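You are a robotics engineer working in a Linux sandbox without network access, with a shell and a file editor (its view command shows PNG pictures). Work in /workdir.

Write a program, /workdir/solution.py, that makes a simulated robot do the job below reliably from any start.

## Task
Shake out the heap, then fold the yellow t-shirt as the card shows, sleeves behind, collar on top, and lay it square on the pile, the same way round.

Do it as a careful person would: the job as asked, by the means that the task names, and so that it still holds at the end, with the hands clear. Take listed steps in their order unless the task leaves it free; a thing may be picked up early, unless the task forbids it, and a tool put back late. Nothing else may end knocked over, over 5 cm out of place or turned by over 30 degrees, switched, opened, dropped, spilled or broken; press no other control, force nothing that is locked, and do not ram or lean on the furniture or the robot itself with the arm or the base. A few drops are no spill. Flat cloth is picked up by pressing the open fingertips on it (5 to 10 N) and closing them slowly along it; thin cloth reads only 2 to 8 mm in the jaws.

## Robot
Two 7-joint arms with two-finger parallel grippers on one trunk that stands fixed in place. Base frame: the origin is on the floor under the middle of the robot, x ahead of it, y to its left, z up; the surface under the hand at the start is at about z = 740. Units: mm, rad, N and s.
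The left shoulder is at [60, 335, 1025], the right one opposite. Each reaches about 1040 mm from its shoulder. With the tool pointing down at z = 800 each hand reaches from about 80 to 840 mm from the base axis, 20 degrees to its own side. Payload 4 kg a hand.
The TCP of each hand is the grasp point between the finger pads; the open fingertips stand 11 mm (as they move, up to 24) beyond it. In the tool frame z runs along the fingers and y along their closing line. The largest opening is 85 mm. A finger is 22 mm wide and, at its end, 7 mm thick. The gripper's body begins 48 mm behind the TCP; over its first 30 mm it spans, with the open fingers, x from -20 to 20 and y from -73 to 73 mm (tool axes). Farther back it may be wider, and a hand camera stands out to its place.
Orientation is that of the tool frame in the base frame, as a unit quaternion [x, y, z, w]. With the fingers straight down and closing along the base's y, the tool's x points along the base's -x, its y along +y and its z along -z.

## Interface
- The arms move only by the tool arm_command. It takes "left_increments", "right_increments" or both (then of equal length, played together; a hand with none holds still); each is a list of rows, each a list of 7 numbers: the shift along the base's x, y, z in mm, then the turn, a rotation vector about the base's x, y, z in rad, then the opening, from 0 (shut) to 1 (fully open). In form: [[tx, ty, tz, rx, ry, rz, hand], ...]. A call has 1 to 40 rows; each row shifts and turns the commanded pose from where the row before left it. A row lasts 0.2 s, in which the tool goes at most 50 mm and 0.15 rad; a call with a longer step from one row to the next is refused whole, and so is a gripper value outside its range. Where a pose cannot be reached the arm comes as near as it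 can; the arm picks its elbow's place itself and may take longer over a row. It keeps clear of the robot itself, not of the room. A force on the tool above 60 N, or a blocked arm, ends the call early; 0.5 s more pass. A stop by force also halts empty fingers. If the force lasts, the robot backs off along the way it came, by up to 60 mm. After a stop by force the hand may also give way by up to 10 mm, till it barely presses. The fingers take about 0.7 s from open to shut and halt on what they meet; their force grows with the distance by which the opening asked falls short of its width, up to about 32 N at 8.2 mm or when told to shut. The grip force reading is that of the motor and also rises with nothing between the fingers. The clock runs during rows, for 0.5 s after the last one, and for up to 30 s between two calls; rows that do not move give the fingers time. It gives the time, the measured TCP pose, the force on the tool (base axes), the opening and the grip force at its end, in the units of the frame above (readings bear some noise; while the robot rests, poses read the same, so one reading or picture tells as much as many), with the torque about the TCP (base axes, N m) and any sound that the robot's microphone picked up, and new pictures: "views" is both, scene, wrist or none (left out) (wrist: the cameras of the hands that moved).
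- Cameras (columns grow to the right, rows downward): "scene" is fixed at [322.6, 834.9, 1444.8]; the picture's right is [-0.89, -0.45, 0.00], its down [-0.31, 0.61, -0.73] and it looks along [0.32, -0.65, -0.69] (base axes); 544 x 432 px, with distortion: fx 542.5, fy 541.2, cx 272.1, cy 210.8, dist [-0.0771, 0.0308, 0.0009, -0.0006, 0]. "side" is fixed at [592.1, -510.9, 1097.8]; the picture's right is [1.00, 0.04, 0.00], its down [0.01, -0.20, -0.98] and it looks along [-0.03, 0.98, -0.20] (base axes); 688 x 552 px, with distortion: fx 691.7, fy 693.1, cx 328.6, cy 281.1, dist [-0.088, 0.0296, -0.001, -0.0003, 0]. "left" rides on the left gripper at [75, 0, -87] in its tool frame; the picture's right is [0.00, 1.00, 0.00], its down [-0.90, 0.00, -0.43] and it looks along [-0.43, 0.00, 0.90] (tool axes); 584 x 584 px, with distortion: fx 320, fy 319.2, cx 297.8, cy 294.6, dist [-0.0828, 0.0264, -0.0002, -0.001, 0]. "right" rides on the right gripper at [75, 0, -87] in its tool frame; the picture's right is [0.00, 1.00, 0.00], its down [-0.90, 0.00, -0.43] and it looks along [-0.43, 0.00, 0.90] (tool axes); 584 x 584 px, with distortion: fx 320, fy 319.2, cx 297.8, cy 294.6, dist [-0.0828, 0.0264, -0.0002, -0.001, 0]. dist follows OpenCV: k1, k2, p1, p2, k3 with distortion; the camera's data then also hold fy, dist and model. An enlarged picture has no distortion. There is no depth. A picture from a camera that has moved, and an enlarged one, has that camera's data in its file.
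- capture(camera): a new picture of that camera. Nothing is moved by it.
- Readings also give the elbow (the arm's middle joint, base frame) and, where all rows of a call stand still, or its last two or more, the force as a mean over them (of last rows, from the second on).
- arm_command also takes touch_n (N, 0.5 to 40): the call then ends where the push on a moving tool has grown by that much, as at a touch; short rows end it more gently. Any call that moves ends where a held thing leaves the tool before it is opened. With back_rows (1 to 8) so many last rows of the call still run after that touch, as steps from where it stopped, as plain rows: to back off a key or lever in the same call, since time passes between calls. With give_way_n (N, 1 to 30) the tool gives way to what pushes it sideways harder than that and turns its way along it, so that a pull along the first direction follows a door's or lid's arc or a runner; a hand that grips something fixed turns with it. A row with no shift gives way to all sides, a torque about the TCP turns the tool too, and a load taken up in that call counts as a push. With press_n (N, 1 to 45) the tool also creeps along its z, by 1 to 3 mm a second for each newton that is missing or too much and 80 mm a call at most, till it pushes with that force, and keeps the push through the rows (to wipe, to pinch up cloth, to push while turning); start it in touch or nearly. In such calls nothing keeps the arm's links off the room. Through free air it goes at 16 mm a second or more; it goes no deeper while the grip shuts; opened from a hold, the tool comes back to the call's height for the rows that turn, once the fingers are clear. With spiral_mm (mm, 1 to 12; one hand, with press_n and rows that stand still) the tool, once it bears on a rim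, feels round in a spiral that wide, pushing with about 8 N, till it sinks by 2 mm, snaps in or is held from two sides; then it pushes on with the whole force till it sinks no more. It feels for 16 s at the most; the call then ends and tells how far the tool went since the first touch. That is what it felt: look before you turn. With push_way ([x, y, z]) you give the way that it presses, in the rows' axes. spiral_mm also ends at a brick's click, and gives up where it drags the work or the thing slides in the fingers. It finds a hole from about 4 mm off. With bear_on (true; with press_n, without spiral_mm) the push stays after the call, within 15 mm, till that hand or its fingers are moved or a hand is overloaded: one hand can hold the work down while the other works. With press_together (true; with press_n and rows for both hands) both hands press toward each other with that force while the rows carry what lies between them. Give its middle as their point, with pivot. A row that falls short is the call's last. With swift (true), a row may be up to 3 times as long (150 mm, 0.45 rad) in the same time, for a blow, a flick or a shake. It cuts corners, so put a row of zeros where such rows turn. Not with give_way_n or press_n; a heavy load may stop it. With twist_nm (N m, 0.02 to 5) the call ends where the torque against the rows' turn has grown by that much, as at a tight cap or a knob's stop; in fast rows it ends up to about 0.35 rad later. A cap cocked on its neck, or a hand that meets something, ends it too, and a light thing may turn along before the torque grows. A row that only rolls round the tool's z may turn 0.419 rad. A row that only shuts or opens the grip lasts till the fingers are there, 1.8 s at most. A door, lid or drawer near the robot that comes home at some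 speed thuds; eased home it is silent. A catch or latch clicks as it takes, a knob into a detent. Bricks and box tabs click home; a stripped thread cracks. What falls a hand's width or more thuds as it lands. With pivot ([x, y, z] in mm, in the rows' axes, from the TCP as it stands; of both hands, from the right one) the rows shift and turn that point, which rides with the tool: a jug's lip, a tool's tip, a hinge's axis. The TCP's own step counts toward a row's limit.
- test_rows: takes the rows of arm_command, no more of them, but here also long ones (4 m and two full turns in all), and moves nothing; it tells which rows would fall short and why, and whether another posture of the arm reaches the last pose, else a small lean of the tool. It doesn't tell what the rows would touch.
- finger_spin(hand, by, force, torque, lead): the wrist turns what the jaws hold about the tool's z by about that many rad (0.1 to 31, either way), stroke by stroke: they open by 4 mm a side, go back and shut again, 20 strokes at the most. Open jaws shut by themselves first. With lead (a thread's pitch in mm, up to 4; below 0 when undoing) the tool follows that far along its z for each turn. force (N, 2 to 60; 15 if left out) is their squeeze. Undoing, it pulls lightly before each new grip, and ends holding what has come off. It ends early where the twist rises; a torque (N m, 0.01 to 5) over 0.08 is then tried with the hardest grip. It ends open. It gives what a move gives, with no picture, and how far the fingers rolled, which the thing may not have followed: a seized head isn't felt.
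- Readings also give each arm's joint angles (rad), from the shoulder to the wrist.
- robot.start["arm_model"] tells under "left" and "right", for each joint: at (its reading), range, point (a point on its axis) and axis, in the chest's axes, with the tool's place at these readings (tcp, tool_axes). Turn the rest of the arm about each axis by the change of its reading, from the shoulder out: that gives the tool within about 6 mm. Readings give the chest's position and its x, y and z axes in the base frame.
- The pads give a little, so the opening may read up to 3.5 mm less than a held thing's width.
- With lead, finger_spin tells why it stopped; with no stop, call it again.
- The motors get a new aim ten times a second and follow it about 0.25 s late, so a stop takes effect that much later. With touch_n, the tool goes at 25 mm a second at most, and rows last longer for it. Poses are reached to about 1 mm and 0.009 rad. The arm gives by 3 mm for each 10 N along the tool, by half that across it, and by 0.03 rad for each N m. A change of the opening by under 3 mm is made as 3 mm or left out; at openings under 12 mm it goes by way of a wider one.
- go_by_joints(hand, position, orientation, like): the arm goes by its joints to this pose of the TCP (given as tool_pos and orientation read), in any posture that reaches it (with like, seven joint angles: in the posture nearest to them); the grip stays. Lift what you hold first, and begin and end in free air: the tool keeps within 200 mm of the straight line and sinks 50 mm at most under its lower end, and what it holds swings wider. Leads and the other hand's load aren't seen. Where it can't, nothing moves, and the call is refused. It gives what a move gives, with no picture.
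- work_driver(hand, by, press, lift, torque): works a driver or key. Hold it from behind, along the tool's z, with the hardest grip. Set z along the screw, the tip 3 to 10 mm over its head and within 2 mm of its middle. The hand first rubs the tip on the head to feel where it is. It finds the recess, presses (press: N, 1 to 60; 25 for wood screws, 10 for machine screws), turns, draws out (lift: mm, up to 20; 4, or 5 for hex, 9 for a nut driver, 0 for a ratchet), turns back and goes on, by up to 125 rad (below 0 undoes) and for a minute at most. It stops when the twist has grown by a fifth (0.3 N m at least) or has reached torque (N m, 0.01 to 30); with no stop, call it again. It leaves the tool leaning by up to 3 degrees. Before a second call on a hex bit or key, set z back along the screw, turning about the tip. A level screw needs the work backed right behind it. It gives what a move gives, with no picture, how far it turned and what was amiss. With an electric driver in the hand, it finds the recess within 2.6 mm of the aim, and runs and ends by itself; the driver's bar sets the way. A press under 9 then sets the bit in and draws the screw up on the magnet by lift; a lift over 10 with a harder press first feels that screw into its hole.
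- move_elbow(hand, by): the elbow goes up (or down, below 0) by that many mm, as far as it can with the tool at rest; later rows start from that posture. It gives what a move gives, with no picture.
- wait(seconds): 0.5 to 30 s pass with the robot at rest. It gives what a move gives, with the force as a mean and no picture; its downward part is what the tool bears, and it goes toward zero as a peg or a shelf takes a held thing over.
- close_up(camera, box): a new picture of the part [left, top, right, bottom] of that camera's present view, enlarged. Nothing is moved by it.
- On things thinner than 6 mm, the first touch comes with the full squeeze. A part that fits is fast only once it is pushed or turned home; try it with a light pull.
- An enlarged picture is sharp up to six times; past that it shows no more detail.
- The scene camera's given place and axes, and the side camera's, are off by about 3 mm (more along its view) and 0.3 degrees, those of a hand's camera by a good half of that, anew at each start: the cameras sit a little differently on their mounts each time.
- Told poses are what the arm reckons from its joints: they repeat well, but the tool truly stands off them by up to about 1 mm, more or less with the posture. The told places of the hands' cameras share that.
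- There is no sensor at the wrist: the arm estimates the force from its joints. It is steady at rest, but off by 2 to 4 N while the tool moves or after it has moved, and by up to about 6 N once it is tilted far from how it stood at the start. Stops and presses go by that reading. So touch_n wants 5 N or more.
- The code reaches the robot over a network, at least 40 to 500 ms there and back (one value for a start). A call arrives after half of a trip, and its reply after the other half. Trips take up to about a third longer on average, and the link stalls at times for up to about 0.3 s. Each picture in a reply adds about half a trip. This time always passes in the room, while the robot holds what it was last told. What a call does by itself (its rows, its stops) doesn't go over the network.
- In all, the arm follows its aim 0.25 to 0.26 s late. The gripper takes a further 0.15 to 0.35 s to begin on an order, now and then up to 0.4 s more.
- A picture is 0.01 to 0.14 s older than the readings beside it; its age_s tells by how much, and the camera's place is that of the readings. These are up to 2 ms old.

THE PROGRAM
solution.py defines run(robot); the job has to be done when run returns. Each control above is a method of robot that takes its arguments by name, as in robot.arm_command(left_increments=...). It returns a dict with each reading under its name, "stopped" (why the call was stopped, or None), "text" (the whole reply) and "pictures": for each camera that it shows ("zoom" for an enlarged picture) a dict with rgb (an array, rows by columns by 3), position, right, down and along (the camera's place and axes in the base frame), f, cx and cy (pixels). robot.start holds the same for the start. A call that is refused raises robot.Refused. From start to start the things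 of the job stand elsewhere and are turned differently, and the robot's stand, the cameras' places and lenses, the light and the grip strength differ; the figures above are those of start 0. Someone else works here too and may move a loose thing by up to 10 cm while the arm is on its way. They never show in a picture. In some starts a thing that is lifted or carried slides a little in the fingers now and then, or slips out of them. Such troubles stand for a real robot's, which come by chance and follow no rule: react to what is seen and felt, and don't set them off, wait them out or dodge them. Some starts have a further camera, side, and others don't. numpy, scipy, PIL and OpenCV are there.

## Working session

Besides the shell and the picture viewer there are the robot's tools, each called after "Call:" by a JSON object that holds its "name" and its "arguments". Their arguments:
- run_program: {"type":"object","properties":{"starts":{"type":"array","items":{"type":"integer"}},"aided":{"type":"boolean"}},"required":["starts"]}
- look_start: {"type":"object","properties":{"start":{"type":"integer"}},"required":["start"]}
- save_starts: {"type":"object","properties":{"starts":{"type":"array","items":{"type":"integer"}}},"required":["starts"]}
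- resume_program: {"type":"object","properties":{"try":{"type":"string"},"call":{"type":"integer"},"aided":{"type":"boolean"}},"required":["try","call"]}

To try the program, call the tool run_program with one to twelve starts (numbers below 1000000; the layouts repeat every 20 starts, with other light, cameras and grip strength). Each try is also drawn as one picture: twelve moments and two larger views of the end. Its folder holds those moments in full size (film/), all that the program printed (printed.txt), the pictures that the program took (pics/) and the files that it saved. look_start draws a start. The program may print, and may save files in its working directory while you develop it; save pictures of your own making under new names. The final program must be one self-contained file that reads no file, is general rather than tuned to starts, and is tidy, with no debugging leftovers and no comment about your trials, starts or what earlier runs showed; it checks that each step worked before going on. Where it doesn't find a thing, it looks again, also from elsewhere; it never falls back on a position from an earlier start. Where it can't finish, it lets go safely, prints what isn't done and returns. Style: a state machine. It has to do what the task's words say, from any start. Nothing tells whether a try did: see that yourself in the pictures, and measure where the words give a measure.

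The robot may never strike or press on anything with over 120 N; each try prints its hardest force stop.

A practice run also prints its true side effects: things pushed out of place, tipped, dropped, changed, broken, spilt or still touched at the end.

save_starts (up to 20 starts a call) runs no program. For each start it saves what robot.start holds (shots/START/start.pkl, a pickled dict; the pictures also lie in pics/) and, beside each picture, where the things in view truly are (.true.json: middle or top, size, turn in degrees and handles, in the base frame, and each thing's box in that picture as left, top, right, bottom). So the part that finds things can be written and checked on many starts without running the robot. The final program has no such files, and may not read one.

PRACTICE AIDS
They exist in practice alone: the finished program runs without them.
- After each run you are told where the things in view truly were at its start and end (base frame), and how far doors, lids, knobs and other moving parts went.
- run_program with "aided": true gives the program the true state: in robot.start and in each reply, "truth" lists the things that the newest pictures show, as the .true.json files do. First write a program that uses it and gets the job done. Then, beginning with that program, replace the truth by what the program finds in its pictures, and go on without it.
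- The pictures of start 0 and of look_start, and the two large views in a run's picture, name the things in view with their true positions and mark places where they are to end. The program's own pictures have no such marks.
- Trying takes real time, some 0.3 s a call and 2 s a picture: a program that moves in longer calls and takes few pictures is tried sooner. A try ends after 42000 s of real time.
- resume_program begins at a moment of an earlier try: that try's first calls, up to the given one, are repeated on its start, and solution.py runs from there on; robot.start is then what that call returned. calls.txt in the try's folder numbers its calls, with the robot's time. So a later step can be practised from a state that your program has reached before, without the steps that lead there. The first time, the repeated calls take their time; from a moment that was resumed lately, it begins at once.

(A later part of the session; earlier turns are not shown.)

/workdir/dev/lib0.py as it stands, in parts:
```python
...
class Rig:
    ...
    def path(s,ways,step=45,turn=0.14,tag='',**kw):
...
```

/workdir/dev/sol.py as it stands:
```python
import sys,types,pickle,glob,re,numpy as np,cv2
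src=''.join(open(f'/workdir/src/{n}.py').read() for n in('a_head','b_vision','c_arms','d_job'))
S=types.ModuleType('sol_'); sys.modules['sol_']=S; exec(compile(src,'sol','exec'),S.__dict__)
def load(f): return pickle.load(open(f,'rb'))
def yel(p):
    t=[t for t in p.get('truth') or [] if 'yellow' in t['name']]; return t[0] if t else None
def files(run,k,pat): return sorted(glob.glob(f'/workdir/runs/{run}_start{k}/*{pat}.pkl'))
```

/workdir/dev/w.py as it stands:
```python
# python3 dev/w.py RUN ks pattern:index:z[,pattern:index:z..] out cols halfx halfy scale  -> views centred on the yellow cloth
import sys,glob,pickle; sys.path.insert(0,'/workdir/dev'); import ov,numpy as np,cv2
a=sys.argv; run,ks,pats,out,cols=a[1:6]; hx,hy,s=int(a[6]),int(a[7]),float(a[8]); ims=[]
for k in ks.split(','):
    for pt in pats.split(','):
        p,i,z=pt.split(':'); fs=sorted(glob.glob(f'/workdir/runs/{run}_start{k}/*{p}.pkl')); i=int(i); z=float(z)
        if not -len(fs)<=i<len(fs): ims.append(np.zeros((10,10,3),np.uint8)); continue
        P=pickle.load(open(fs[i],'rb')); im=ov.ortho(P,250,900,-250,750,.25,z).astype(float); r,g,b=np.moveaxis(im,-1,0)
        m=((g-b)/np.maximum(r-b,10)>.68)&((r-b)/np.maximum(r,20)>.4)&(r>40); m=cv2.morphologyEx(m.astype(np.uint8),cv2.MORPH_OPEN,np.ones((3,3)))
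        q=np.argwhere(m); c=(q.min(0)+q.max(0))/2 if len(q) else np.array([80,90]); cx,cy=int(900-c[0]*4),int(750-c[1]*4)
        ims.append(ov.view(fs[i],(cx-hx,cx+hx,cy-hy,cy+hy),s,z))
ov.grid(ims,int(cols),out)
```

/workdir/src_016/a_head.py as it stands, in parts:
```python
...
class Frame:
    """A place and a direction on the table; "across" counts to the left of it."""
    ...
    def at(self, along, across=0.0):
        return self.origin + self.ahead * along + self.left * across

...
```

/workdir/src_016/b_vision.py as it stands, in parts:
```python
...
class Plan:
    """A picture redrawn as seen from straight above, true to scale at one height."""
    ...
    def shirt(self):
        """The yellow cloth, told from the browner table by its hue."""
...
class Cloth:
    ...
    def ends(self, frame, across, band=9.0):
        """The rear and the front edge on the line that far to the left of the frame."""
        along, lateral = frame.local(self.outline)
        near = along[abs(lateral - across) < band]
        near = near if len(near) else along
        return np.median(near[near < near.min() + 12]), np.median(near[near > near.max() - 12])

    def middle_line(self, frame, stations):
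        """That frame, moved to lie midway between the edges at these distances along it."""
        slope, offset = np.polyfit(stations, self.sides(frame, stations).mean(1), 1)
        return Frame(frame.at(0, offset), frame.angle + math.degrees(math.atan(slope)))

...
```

View /workdir/out/b.png

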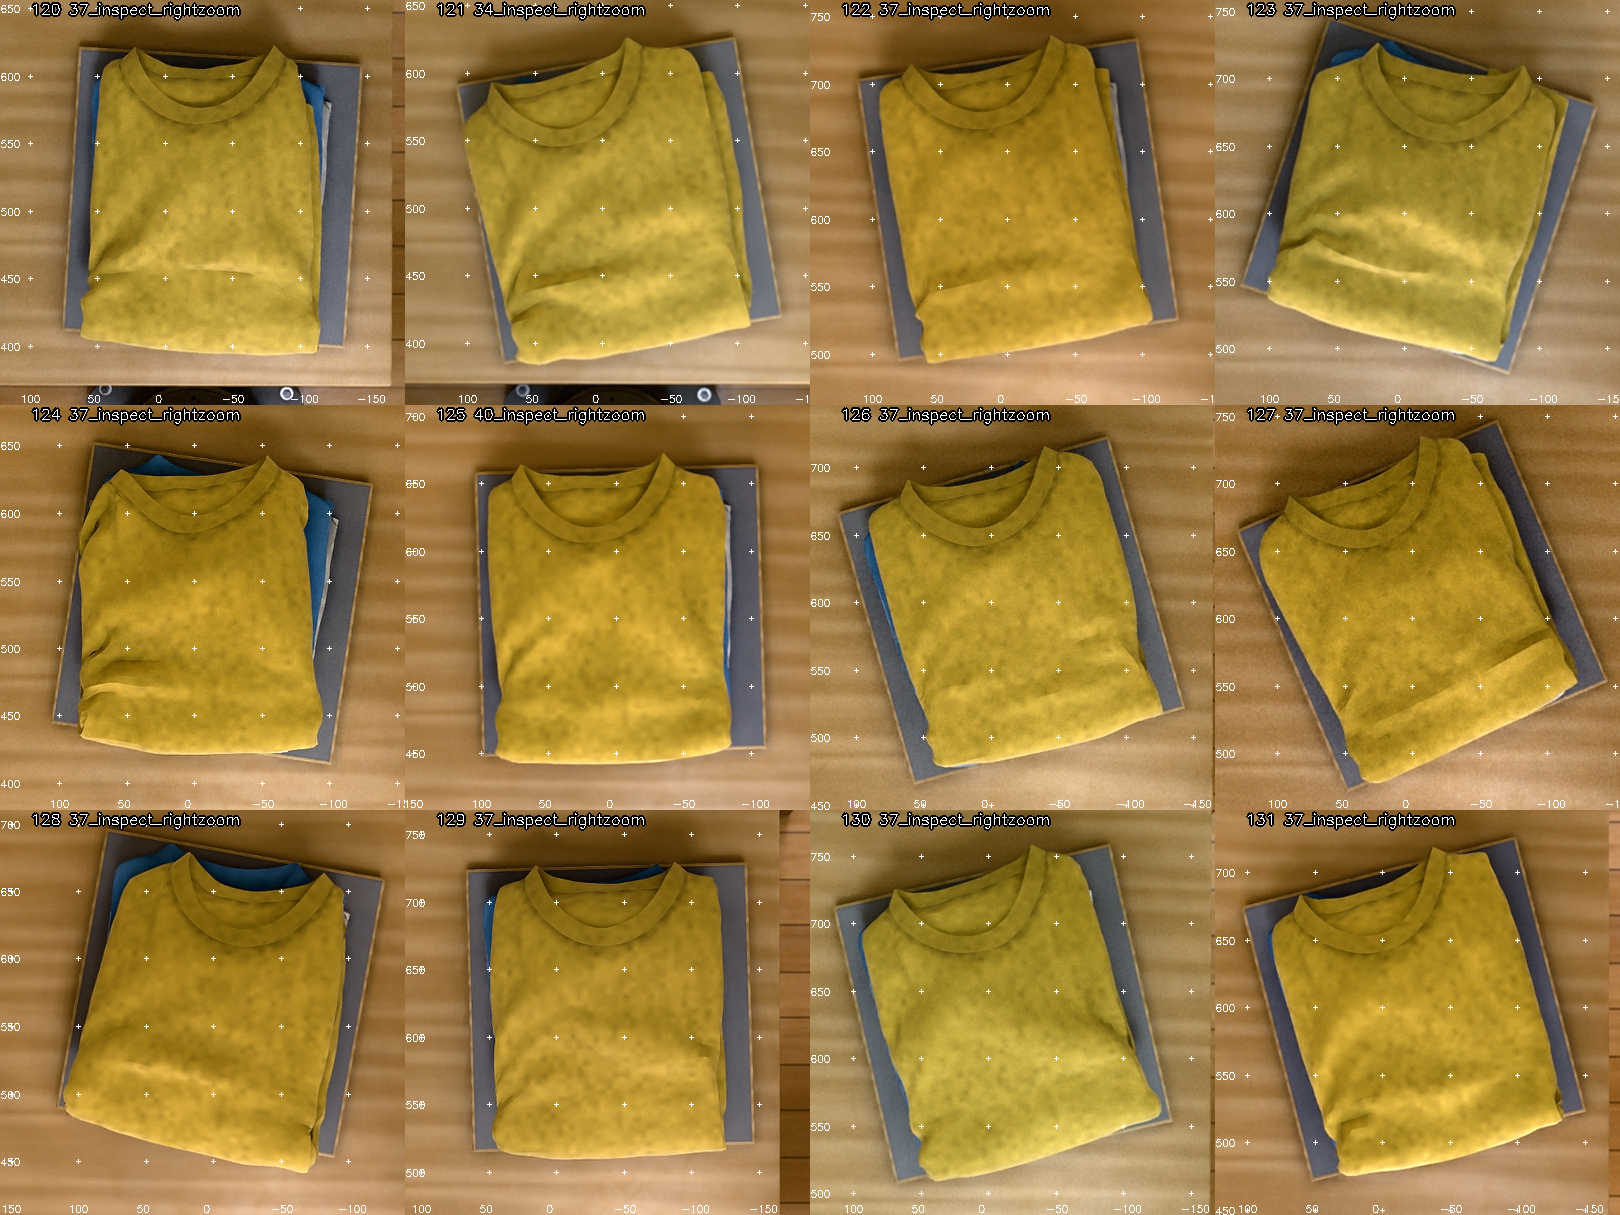

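```bash
cd /workdir; cat dev/st.py; python3 dev/st.py 016 120,121,122,123,124,125,126,127,128,129,130,131 inspect_rightzoom 790 850 out/c.png
```

```text
# python3 dev/st.py RUN ks pattern z0 z1 out : plane-sweep height maps from the last two pictures of that pattern
import sys; sys.path.insert(0,'/workdir/dev')
from sol import *
import ov
from scipy import ndimage as ni
def height(a,b,z0,z1,half=150):
    zm=(z0+z1)/2; c=S.Plan(a,zm).shirt(); cx,cy=c.middle.round().astype(int); box=(cx-half,cx+half,cy-half,cy+half)
    zs=np.arange(z0,z1,2.); sc=[]; ims=[]
    for z in zs:
        A,B=(ov.ortho(p,*box,1.0,z).astype(np.float32) for p in(a,b)); ims.append(A)
        A,B=(np.log(I[...,:2].sum(-1)+8) for I in(A,B)); A,B=(ni.gaussian_filter(I,.8)-ni.gaussian_filter(I,4) for I in(A,B))
        g=lambda I:ni.gaussian_filter(I,5)
        sc.append(g(A*B)/np.sqrt(g(A*A)*g(B*B)+1e-12))
    sc=np.array(sc); i=sc.argmax(0); H=ni.median_filter(zs[i],9); im=np.take_along_axis(np.array(ims),((H-z0)/2).astype(int)[None,...,None],0)[0]
    r,g,b=np.moveaxis(cv2.GaussianBlur(ims[len(zs)//2],(0,0),1.3),-1,0)
    m=c.mask[cx+half-150:cx-half-150:-1,cy+half+350:cy-half+350:-1]>0
    return H,m,ims[len(zs)//2]
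if __name__=='__main__':
    run,ks,pat,z0,z1,out=sys.argv[1:7]; z0,z1=float(z0),float(z1); T=[];Bm=[]
    for k in ks.split(','):
        fs=files(run,k,pat)
        if len(fs)<2: continue
        H,m,im=height(load(fs[-2]),load(fs[-1]),z0,z1); mi=ni.binary_erosion(m,iterations=14)
        p=np.percentile(H[mi],[3,25,50,75,99]); print(k,p)
        C=cv2.applyColorMap(((H-z0)/(z1-z0)*255).astype(np.uint8),cv2.COLORMAP_TURBO); C[~m]=0; cv2.putText(C,k,(4,16),0,.6,(255,255,255),1)
        T.append(np.clip(im[...,::-1]*215/np.percentile(im,98),0,255).astype(np.uint8)); Bm.append(C)
    n=min(len(T),6); rows=[]
    for i in range(0,len(T),n): pad=[T[0]*0]*(n-len(T[i:i+n])); rows+=T[i:i+n]+pad+Bm[i:i+n]+pad
    ov.grid([cv2.resize(r,None,fx=.85,fy=.85) for r in rows],n,out)
120 [816. 822. 826. 830. 838.]
121 [812. 820. 822. 826. 830.]
122 [820. 824. 826. 828. 834.]
123 [816. 820. 822. 828. 836.]
124 [818. 824. 828. 832. 840.]
125 [814. 824. 826. 832. 838.]
126 [816. 820. 824. 826. 832.]
127 [816. 822. 824. 828. 834.]
128 [814. 822. 826. 828. 832.]
129 [818. 820. 824. 828. 832.]
130 [814. 820. 822. 828. 836.]
131 [814. 822. 824. 828. 834.]
```

```bash
cd /workdir; python3 dev/w.py 016 124,128,123,121 "assess_leftzoom:-1:742,fold_sleeve_leftzoom:0:746,fold_sleeve_leftzoom:-1:746,fold_corner_leftzoom:-1:746,fold_hem_leftzoom:-1:754" out/a.png 5 250 250 0.62; grep -E "assess |strip top|packet|targets" runs/016_start124/log.txt | cut -c1-200
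```

```text
     assess SHAKE hem None face_up False top None
     targets {'left': [501, 517, 740, 120, 0, 0], 'right': [605, 338, 740, 96, -5, 48]}
     assess SPREAD hem ([570, 294], -81.8) face_up False top None
     targets {'left': [698, 334, 740, 8, 0, 0], 'right': [432, 297, 740, 8, 6, 1]}
     assess FOLD_SLEEVE hem ([697, 377], 0.8) face_up False top ([262, 367], 1.2)
     targets {'left': [386, 136, 740, 1, 0, 0]}
     targets {'left': [368, 599, 740, 1, 0, 0]}
     targets {'left': [655, 228, 740, 1, 28, 1]}
     targets {'left': [642, 516, 740, 1, 28, 1]}
     strip top ([262, 365], 0.2) [[0, -88, -89, -89, -89, -88, -88, -86, -85, -85, -82], [0, 82, 91, 89, 88, 88, 87, 85, 83, 75, 66]]
     targets {'left': [700, 413, 743, 90, 0, -16], 'right': [694, 303, 743, 81, 7, 47]}
     packet ([394, 363], -1.8, 169, 187)
     targets {'left': [460, 417, 748, 97, 2, -16], 'right': [459, 307, 748, 97, -2, 20]}
```

View /workdir/out/a.png

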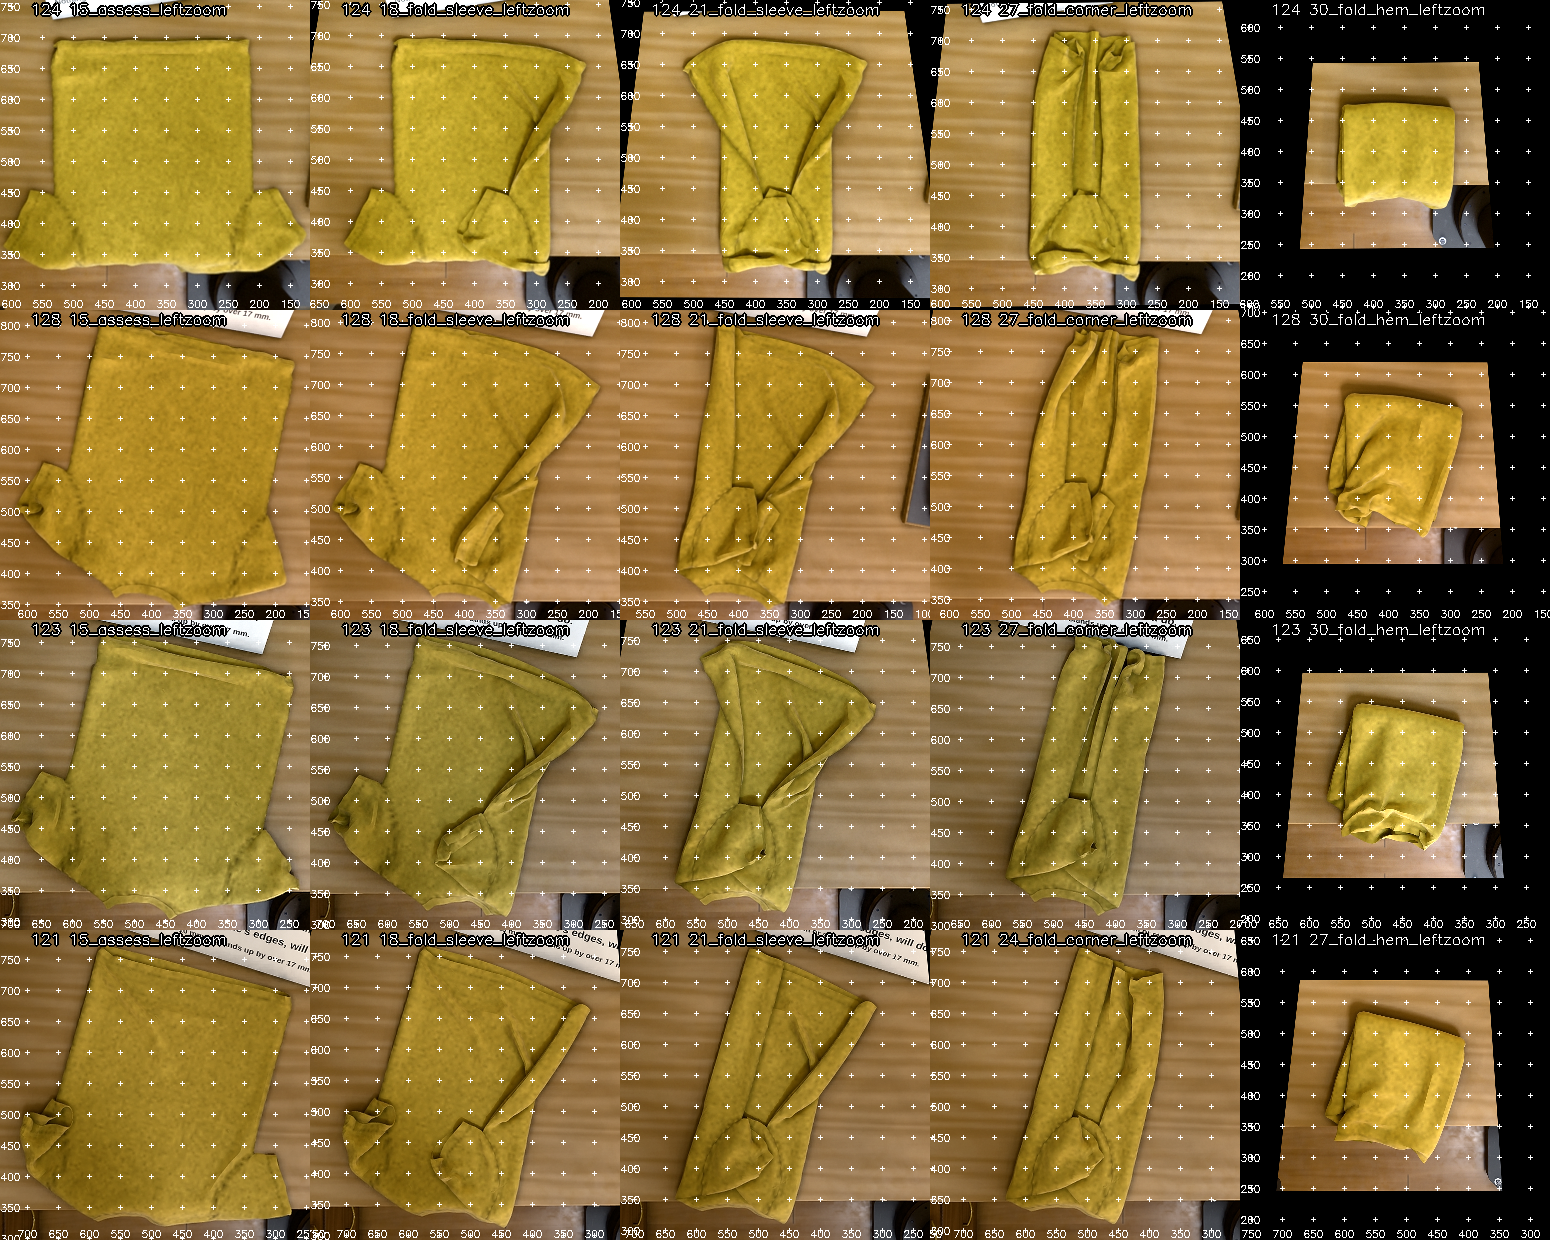

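View /workdir/out/c.png

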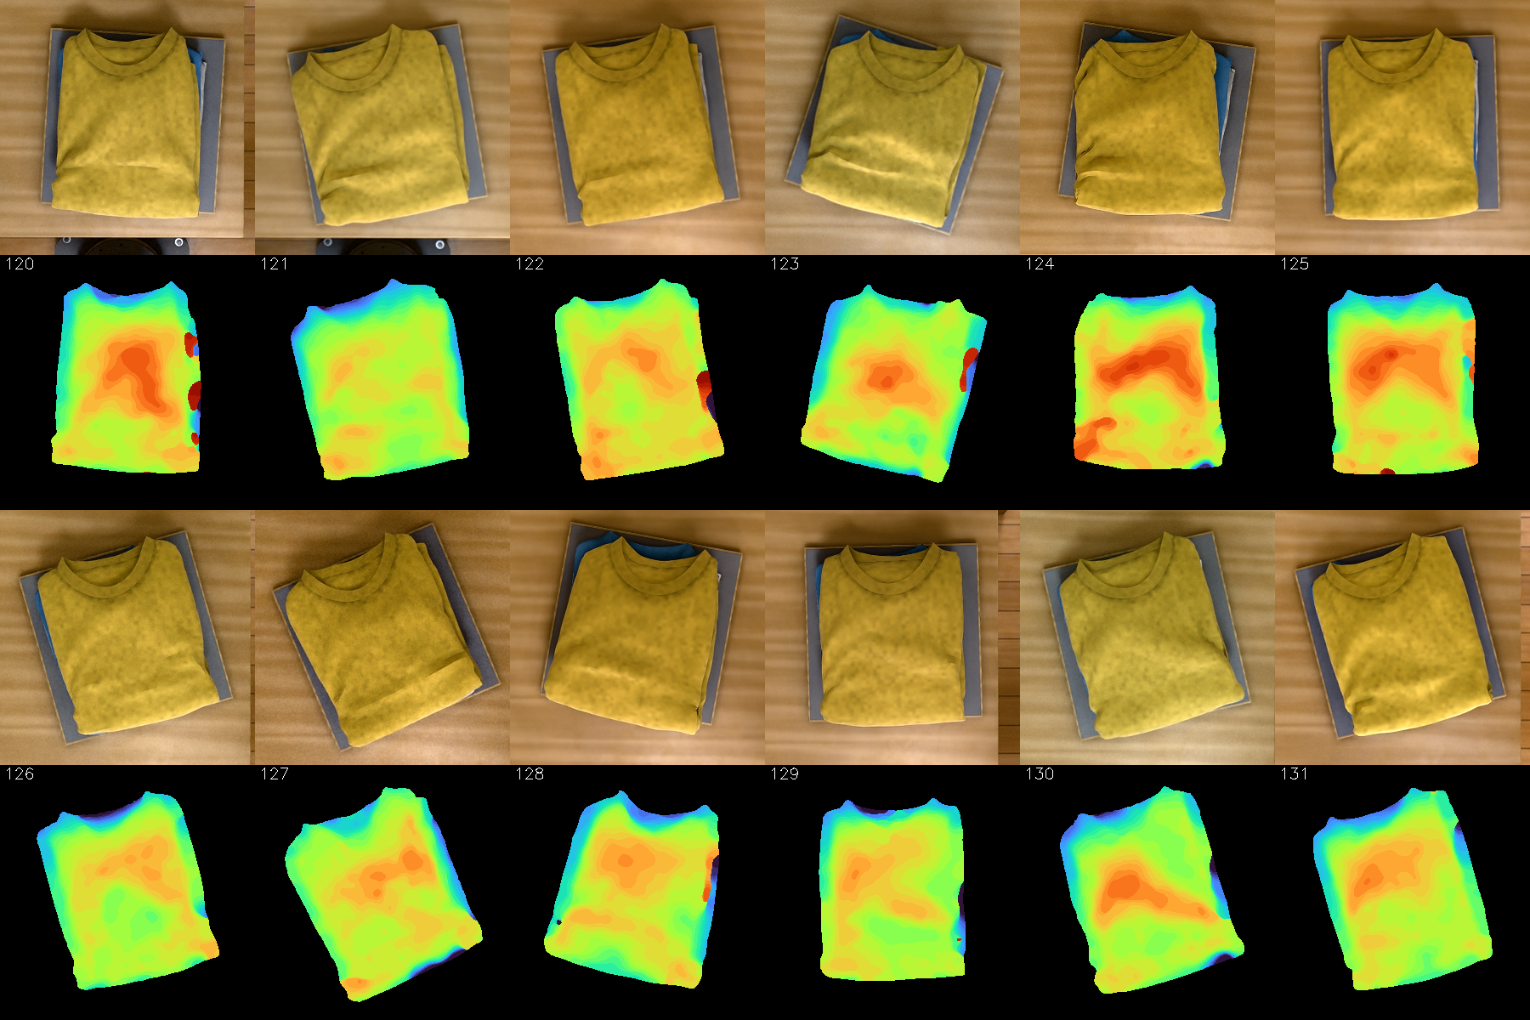

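```bash
cd /workdir; cat dev/t_skew.py; cat dev/t_pack.py; python3 dev/t_skew.py 016 120,121,122,123,124,125,126,127,128,129,130,131
```

```text
import sys; sys.path.insert(0,'/workdir/dev')
from sol import *
run,ks=sys.argv[1:3]
for k in ks.split(','):
    log=open(f'/workdir/runs/{run}_start{k}/log.txt').read(); m=list(re.finditer(r'strip top \(\[(\d+), (\d+)\], ([-\d.]+)\).*\n\s+targets (.*)',log))
    if not m: continue
    x,y,a=map(float,m[-1].groups()[:3]); F=S.Frame(np.array([x,y]),a); T=eval(m[-1].group(4)); g=np.array(F.local(np.array([T['left'][:2],T['right'][:2]]))).T
    fs=sorted(glob.glob(f'/workdir/runs/{run}_start{k}/*leftzoom.pkl')); i=max(j for j,f in enumerate(fs) if 'fold_hem' in f)
    c=S.Plan(load(fs[i]),756).shirt(); st=np.arange(-60,61,15.); sl,of=np.polyfit(st,[c.ends(F,s)[1] for s in st],1)
    ax=c.middle_line(F,of-np.arange(20.0,171.0,10.0))
    m=list(re.finditer(r'targets (.*)\n\[turn_over',log)); G=eval(m[-1].group(1)) if m else None
    print(k,'grips',g.round().astype(int).tolist(),'dAlong',round(g[0,0]-g[1,0]),'mid',round(g[:,1].mean()),'leans',[round(np.hypot(*T[h][4:])) for h in T],'yaw',[round(T[h][3]-a-90) for h in T],f'fold {of:.0f} skew {-np.degrees(sl):.1f} axis {ax.angle-a:.1f} off {F.local(ax.at(200))[1]:.0f}')
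# packet drawn in the strip's frame, with the strip's outline (blue) and its mirror about the fold (green)
import sys; sys.path.insert(0,'/workdir/dev')
from sol import *
import ov
run,ks,out=sys.argv[1:4]; ims=[]; s=1.25
for k in ks.split(','):
    log=open(f'/workdir/runs/{run}_start{k}/log.txt').read(); m=re.findall(r'strip top \(\[(\d+), (\d+)\], ([-\d.]+)\)',log)
    if not m: continue
    x,y,a=map(float,m[-1]); F=S.Frame(np.array([x,y]),a)
    fs=sorted(glob.glob(f'/workdir/runs/{run}_start{k}/*leftzoom.pkl')); i=max(j for j,f in enumerate(fs) if 'fold_hem' in f)
    al=250-np.arange(int(290*s))/s; ac=130-np.arange(int(260*s))/s; A,C=np.meshgrid(al,ac,indexing='ij')
    X=np.dstack([F.origin+A[...,None]*F.ahead+C[...,None]*F.left,A*0+756]); p=load(fs[i])
    im=cv2.remap(np.asarray(p['rgb']).astype(np.uint8),ov.proj(p,X).astype(np.float32),None,cv2.INTER_CUBIC)[...,::-1]
    im=np.clip(im*(225/np.percentile(im[...,1:],98)),0,255).astype(np.uint8).copy()
    o=np.array(F.local(S.Plan(load(fs[i-1]),746).shirt().outline)).T
    for u,v in o[::3]:
        col=(255,0,0) if u<218 else (0,120,0); u=u if u<218 else 436-u
        cv2.circle(im,(int((130-v)*s),int((250-u)*s)),0,col,-1)
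    cv2.line(im,(int(130*s),0),(int(130*s),15),(0,0,255)); cv2.putText(im,k,(4,16),0,.6,(255,255,255),2); ims.append(im)
ov.grid(ims,4,out)
120 grips [[433, 57], [429, -53]] dAlong 3 mid 2 leans [16, 48] yaw [0, 0] fold 220 skew -2.9 axis -4.8 off -3
121 grips [[423, 63], [415, -46]] dAlong 7 mid 9 leans [4, 64] yaw [0, -6] fold 208 skew 0.3 axis -2.7 off -5
122 grips [[437, 46], [432, -65]] dAlong 5 mid -9 leans [14, 49] yaw [0, 0] fold 226 skew 2.1 axis -0.3 off 1
123 grips [[441, 51], [436, -59]] dAlong 5 mid -4 leans [4, 56] yaw [0, -6] fold 227 skew 2.2 axis -2.2 off -8
124 grips [[438, 46], [432, -64]] dAlong 6 mid -9 leans [16, 48] yaw [0, -9] fold 215 skew -1.2 axis 6.6 off 2
125 grips [[433, 53], [428, -57]] dAlong 4 mid -2 leans [16, 52] yaw [0, -3] fold 227 skew -0.1 axis -0.2 off -1
126 grips [[429, 51], [425, -60]] dAlong 3 mid -5 leans [4, 52] yaw [0, 0] fold 220 skew 0.2 axis -4.7 off -1
127 grips [[439, 46], [429, -64]] dAlong 10 mid -9 leans [0, 56] yaw [0, 0] fold 226 skew -1.2 axis -2.3 off -3
128 grips [[419, 46], [429, -64]] dAlong -9 mid -9 leans [2, 58] yaw [0, -6] fold 214 skew 2.9 axis -3.6 off -6
129 grips [[418, 44], [412, -65]] dAlong 6 mid -11 leans [16, 38] yaw [0, 0] fold 210 skew -0.5 axis -3.2 off -4
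130 grips [[427, 54], [425, -56]] dAlong 2 mid -1 leans [12, 50] yaw [0, -3] fold 214 skew 0.0 axis -1.2 off -3
131 grips [[413, 49], [401, -61]] dAlong 12 mid -6 leans [16, 46] yaw [0, -3] fold 203 skew -2.9 axis -1.2 off -0
```

```bash
cd /workdir; python3 dev/t_pack.py 016 120,121,122,123,124,125,126,127,128,129,130,131 out/a.png
```

```text
(no output)
```

View /workdir/out/a.png

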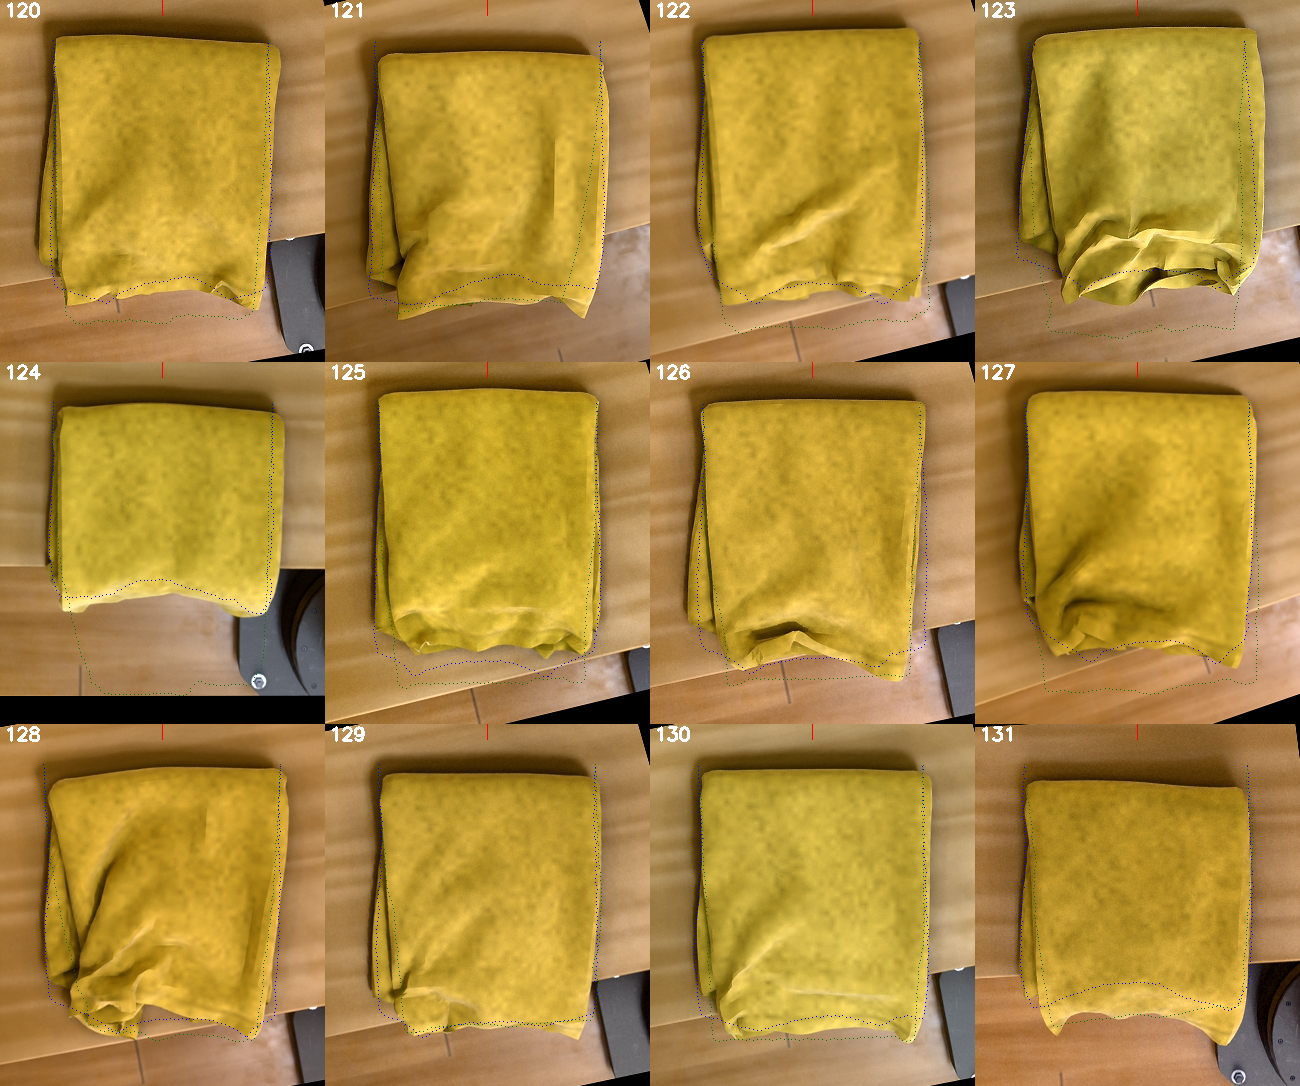

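```bash
cd /workdir; cat > dev/t_axis.py <<'E'
import sys; sys.path.insert(0,'/workdir/dev')
from sol import *
R=[]
for d in sorted(glob.glob('/workdir/runs/01[456]_start*')):
    log=open(d+'/log.txt').read(); m=re.findall(r'strip top \(\[(\d+), (\d+)\], ([-\d.]+)\)',log)
    fs=sorted(glob.glob(d+'/*fold_hem_leftzoom.pkl'))
    if not m or not fs: continue
    x,y,a=map(float,m[-1]); F=S.Frame(np.array([x,y]),a); edge=float(re.search(r'edge ([\d.]+)',log)[1])
    c=S.Plan(load(fs[-1]),754).shirt(); fold=c.ends(F,0,50)[1]; st=fold-np.arange(20.0,171.0,10.0)
    old=c.middle_line(F,st).angle-a
    on=[s for s in st if min(F.at(s,-90)[0],F.at(s,90)[0])>edge]; new=c.middle_line(F,np.array(on)).angle-a
    s2=np.arange(-60,61,15.); sk=-np.degrees(np.polyfit(s2,[c.ends(F,s)[1] for s in s2],1)[0])
    t=re.search(r'final .*\] ([-\d.]+)',log) or re.search(r'turn ([-\d]+)',open(d+'/printed.txt').read()); t=float(t[1])
    print(d[-12:],len(on),f'old {old:.1f} new {new:.1f} skew {sk:.1f} turn {t}  needed {old-t:.1f}'); R.append((old,new,sk,t))
R=np.array(R); need=R[:,0]-R[:,3]
for nm,X in(('const',R[:,:0]),('new',R[:,1:2]),('skew',R[:,2:3]),('both',R[:,1:3])):
    A=np.c_[X,np.ones(len(R))]; w=np.linalg.lstsq(A,need,rcond=None)[0]; print(nm,w.round(2),np.std(A@w-need).round(2))
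print('now',R[:,3].mean(),R[:,3].std(),'new',(R[:,1]-need).mean(),(R[:,1]-need).std())
E
python3 dev/t_axis.py
```

```text
/014_start80 16 old 0.2 new 0.2 skew 1.9 turn 2.0  needed -1.8
/014_start81 16 old -4.7 new -4.7 skew -1.0 turn -2.0  needed -2.7
/014_start82 16 old -2.2 new -2.2 skew 5.9 turn 1.0  needed -3.2
/014_start84 14 old -1.6 new -1.4 skew 2.5 turn 4.0  needed -5.6
/014_start85 16 old -0.9 new -0.9 skew 2.7 turn 1.0  needed -1.9
/014_start87 16 old -2.3 new -2.3 skew 2.0 turn 1.0  needed -3.3
/014_start88 16 old -1.8 new -1.8 skew 0.9 turn -1.0  needed -0.8
/014_start89 16 old 1.5 new 1.5 skew 3.4 turn -0.0  needed 1.5
/014_start91 16 old -2.9 new -2.9 skew 0.1 turn -1.0  needed -1.9
/014_start92 16 old -3.3 new -3.3 skew 2.2 turn 4.0  needed -7.3
/014_start98 16 old -3.0 new -3.0 skew 0.3 turn -2.0  needed -1.0
/014_start99 11 old 0.5 new 0.2 skew 2.4 turn -1.0  needed 1.5
015_start100 15 old -1.7 new -2.0 skew -1.4 turn 2.0  needed -3.7
015_start102 16 old -2.3 new -2.3 skew 0.2 turn 1.0  needed -3.3
015_start103 14 old -3.0 new -3.3 skew 1.0 turn -2.0  needed -1.0
015_start104 13 old -1.4 new -2.1 skew -3.2 turn 5.0  needed -6.4
015_start106 16 old -1.4 new -1.4 skew 1.1 turn 1.0  needed -2.4
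015_start107 15 old -1.6 new -1.8 skew -3.3 turn -2.0  needed 0.4
015_start113 15 old -2.1 new -2.3 skew 0.5 turn -3.0  needed 0.9
015_start114 16 old -2.2 new -2.2 skew 0.1 turn -3.0  needed 0.8
015_start115 16 old 0.3 new 0.3 skew -0.7 turn 2.0  needed -1.7
015_start116 16 old -0.4 new -0.4 skew -0.9 turn 2.0  needed -2.4
015_start117 15 old 0.4 new 0.5 skew 0.4 turn 2.0  needed -1.6
016_start120 15 old -4.8 new -4.9 skew -2.9 turn 0.3  needed -5.1
016_start121 14 old -2.8 new -2.5 skew 0.3 turn 1.2  needed -4.0
016_start122 16 old -0.4 new -0.4 skew 2.1 turn 0.5  needed -0.9
016_start123 16 old -2.2 new -2.2 skew 2.2 turn 3.9  needed -6.1
016_start124 12 old 6.8 new -2.4 skew -1.2 turn 11.3  needed -4.5
016_start125 16 old -0.2 new -0.2 skew -0.0 turn -1.4  needed 1.2
016_start126 16 old -4.7 new -4.7 skew 0.2 turn -2.4  needed -2.3
016_start127 16 old -2.3 new -2.3 skew -1.2 turn 0.8  needed -3.1
016_start128 16 old -3.7 new -3.7 skew 2.8 turn -1.6  needed -2.1
016_start129 16 old -3.2 new -3.2 skew -0.5 turn -2.3  needed -0.9
016_start130 16 old -1.3 new -1.3 skew 0.1 turn 3.7  needed -5.0
016_start131 14 old -1.3 new -1.5 skew -2.9 turn 1.2  needed -2.5
const [-2.35] 2.24
new [ 0.57 -1.26] 2.07
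skew [ 0.11 -2.4 ] 2.23
both [ 0.57  0.01 -1.27] 2.07
now 0.7485714285714286 2.805135232652677 new 0.44369361366746773 2.1668393176338747
```

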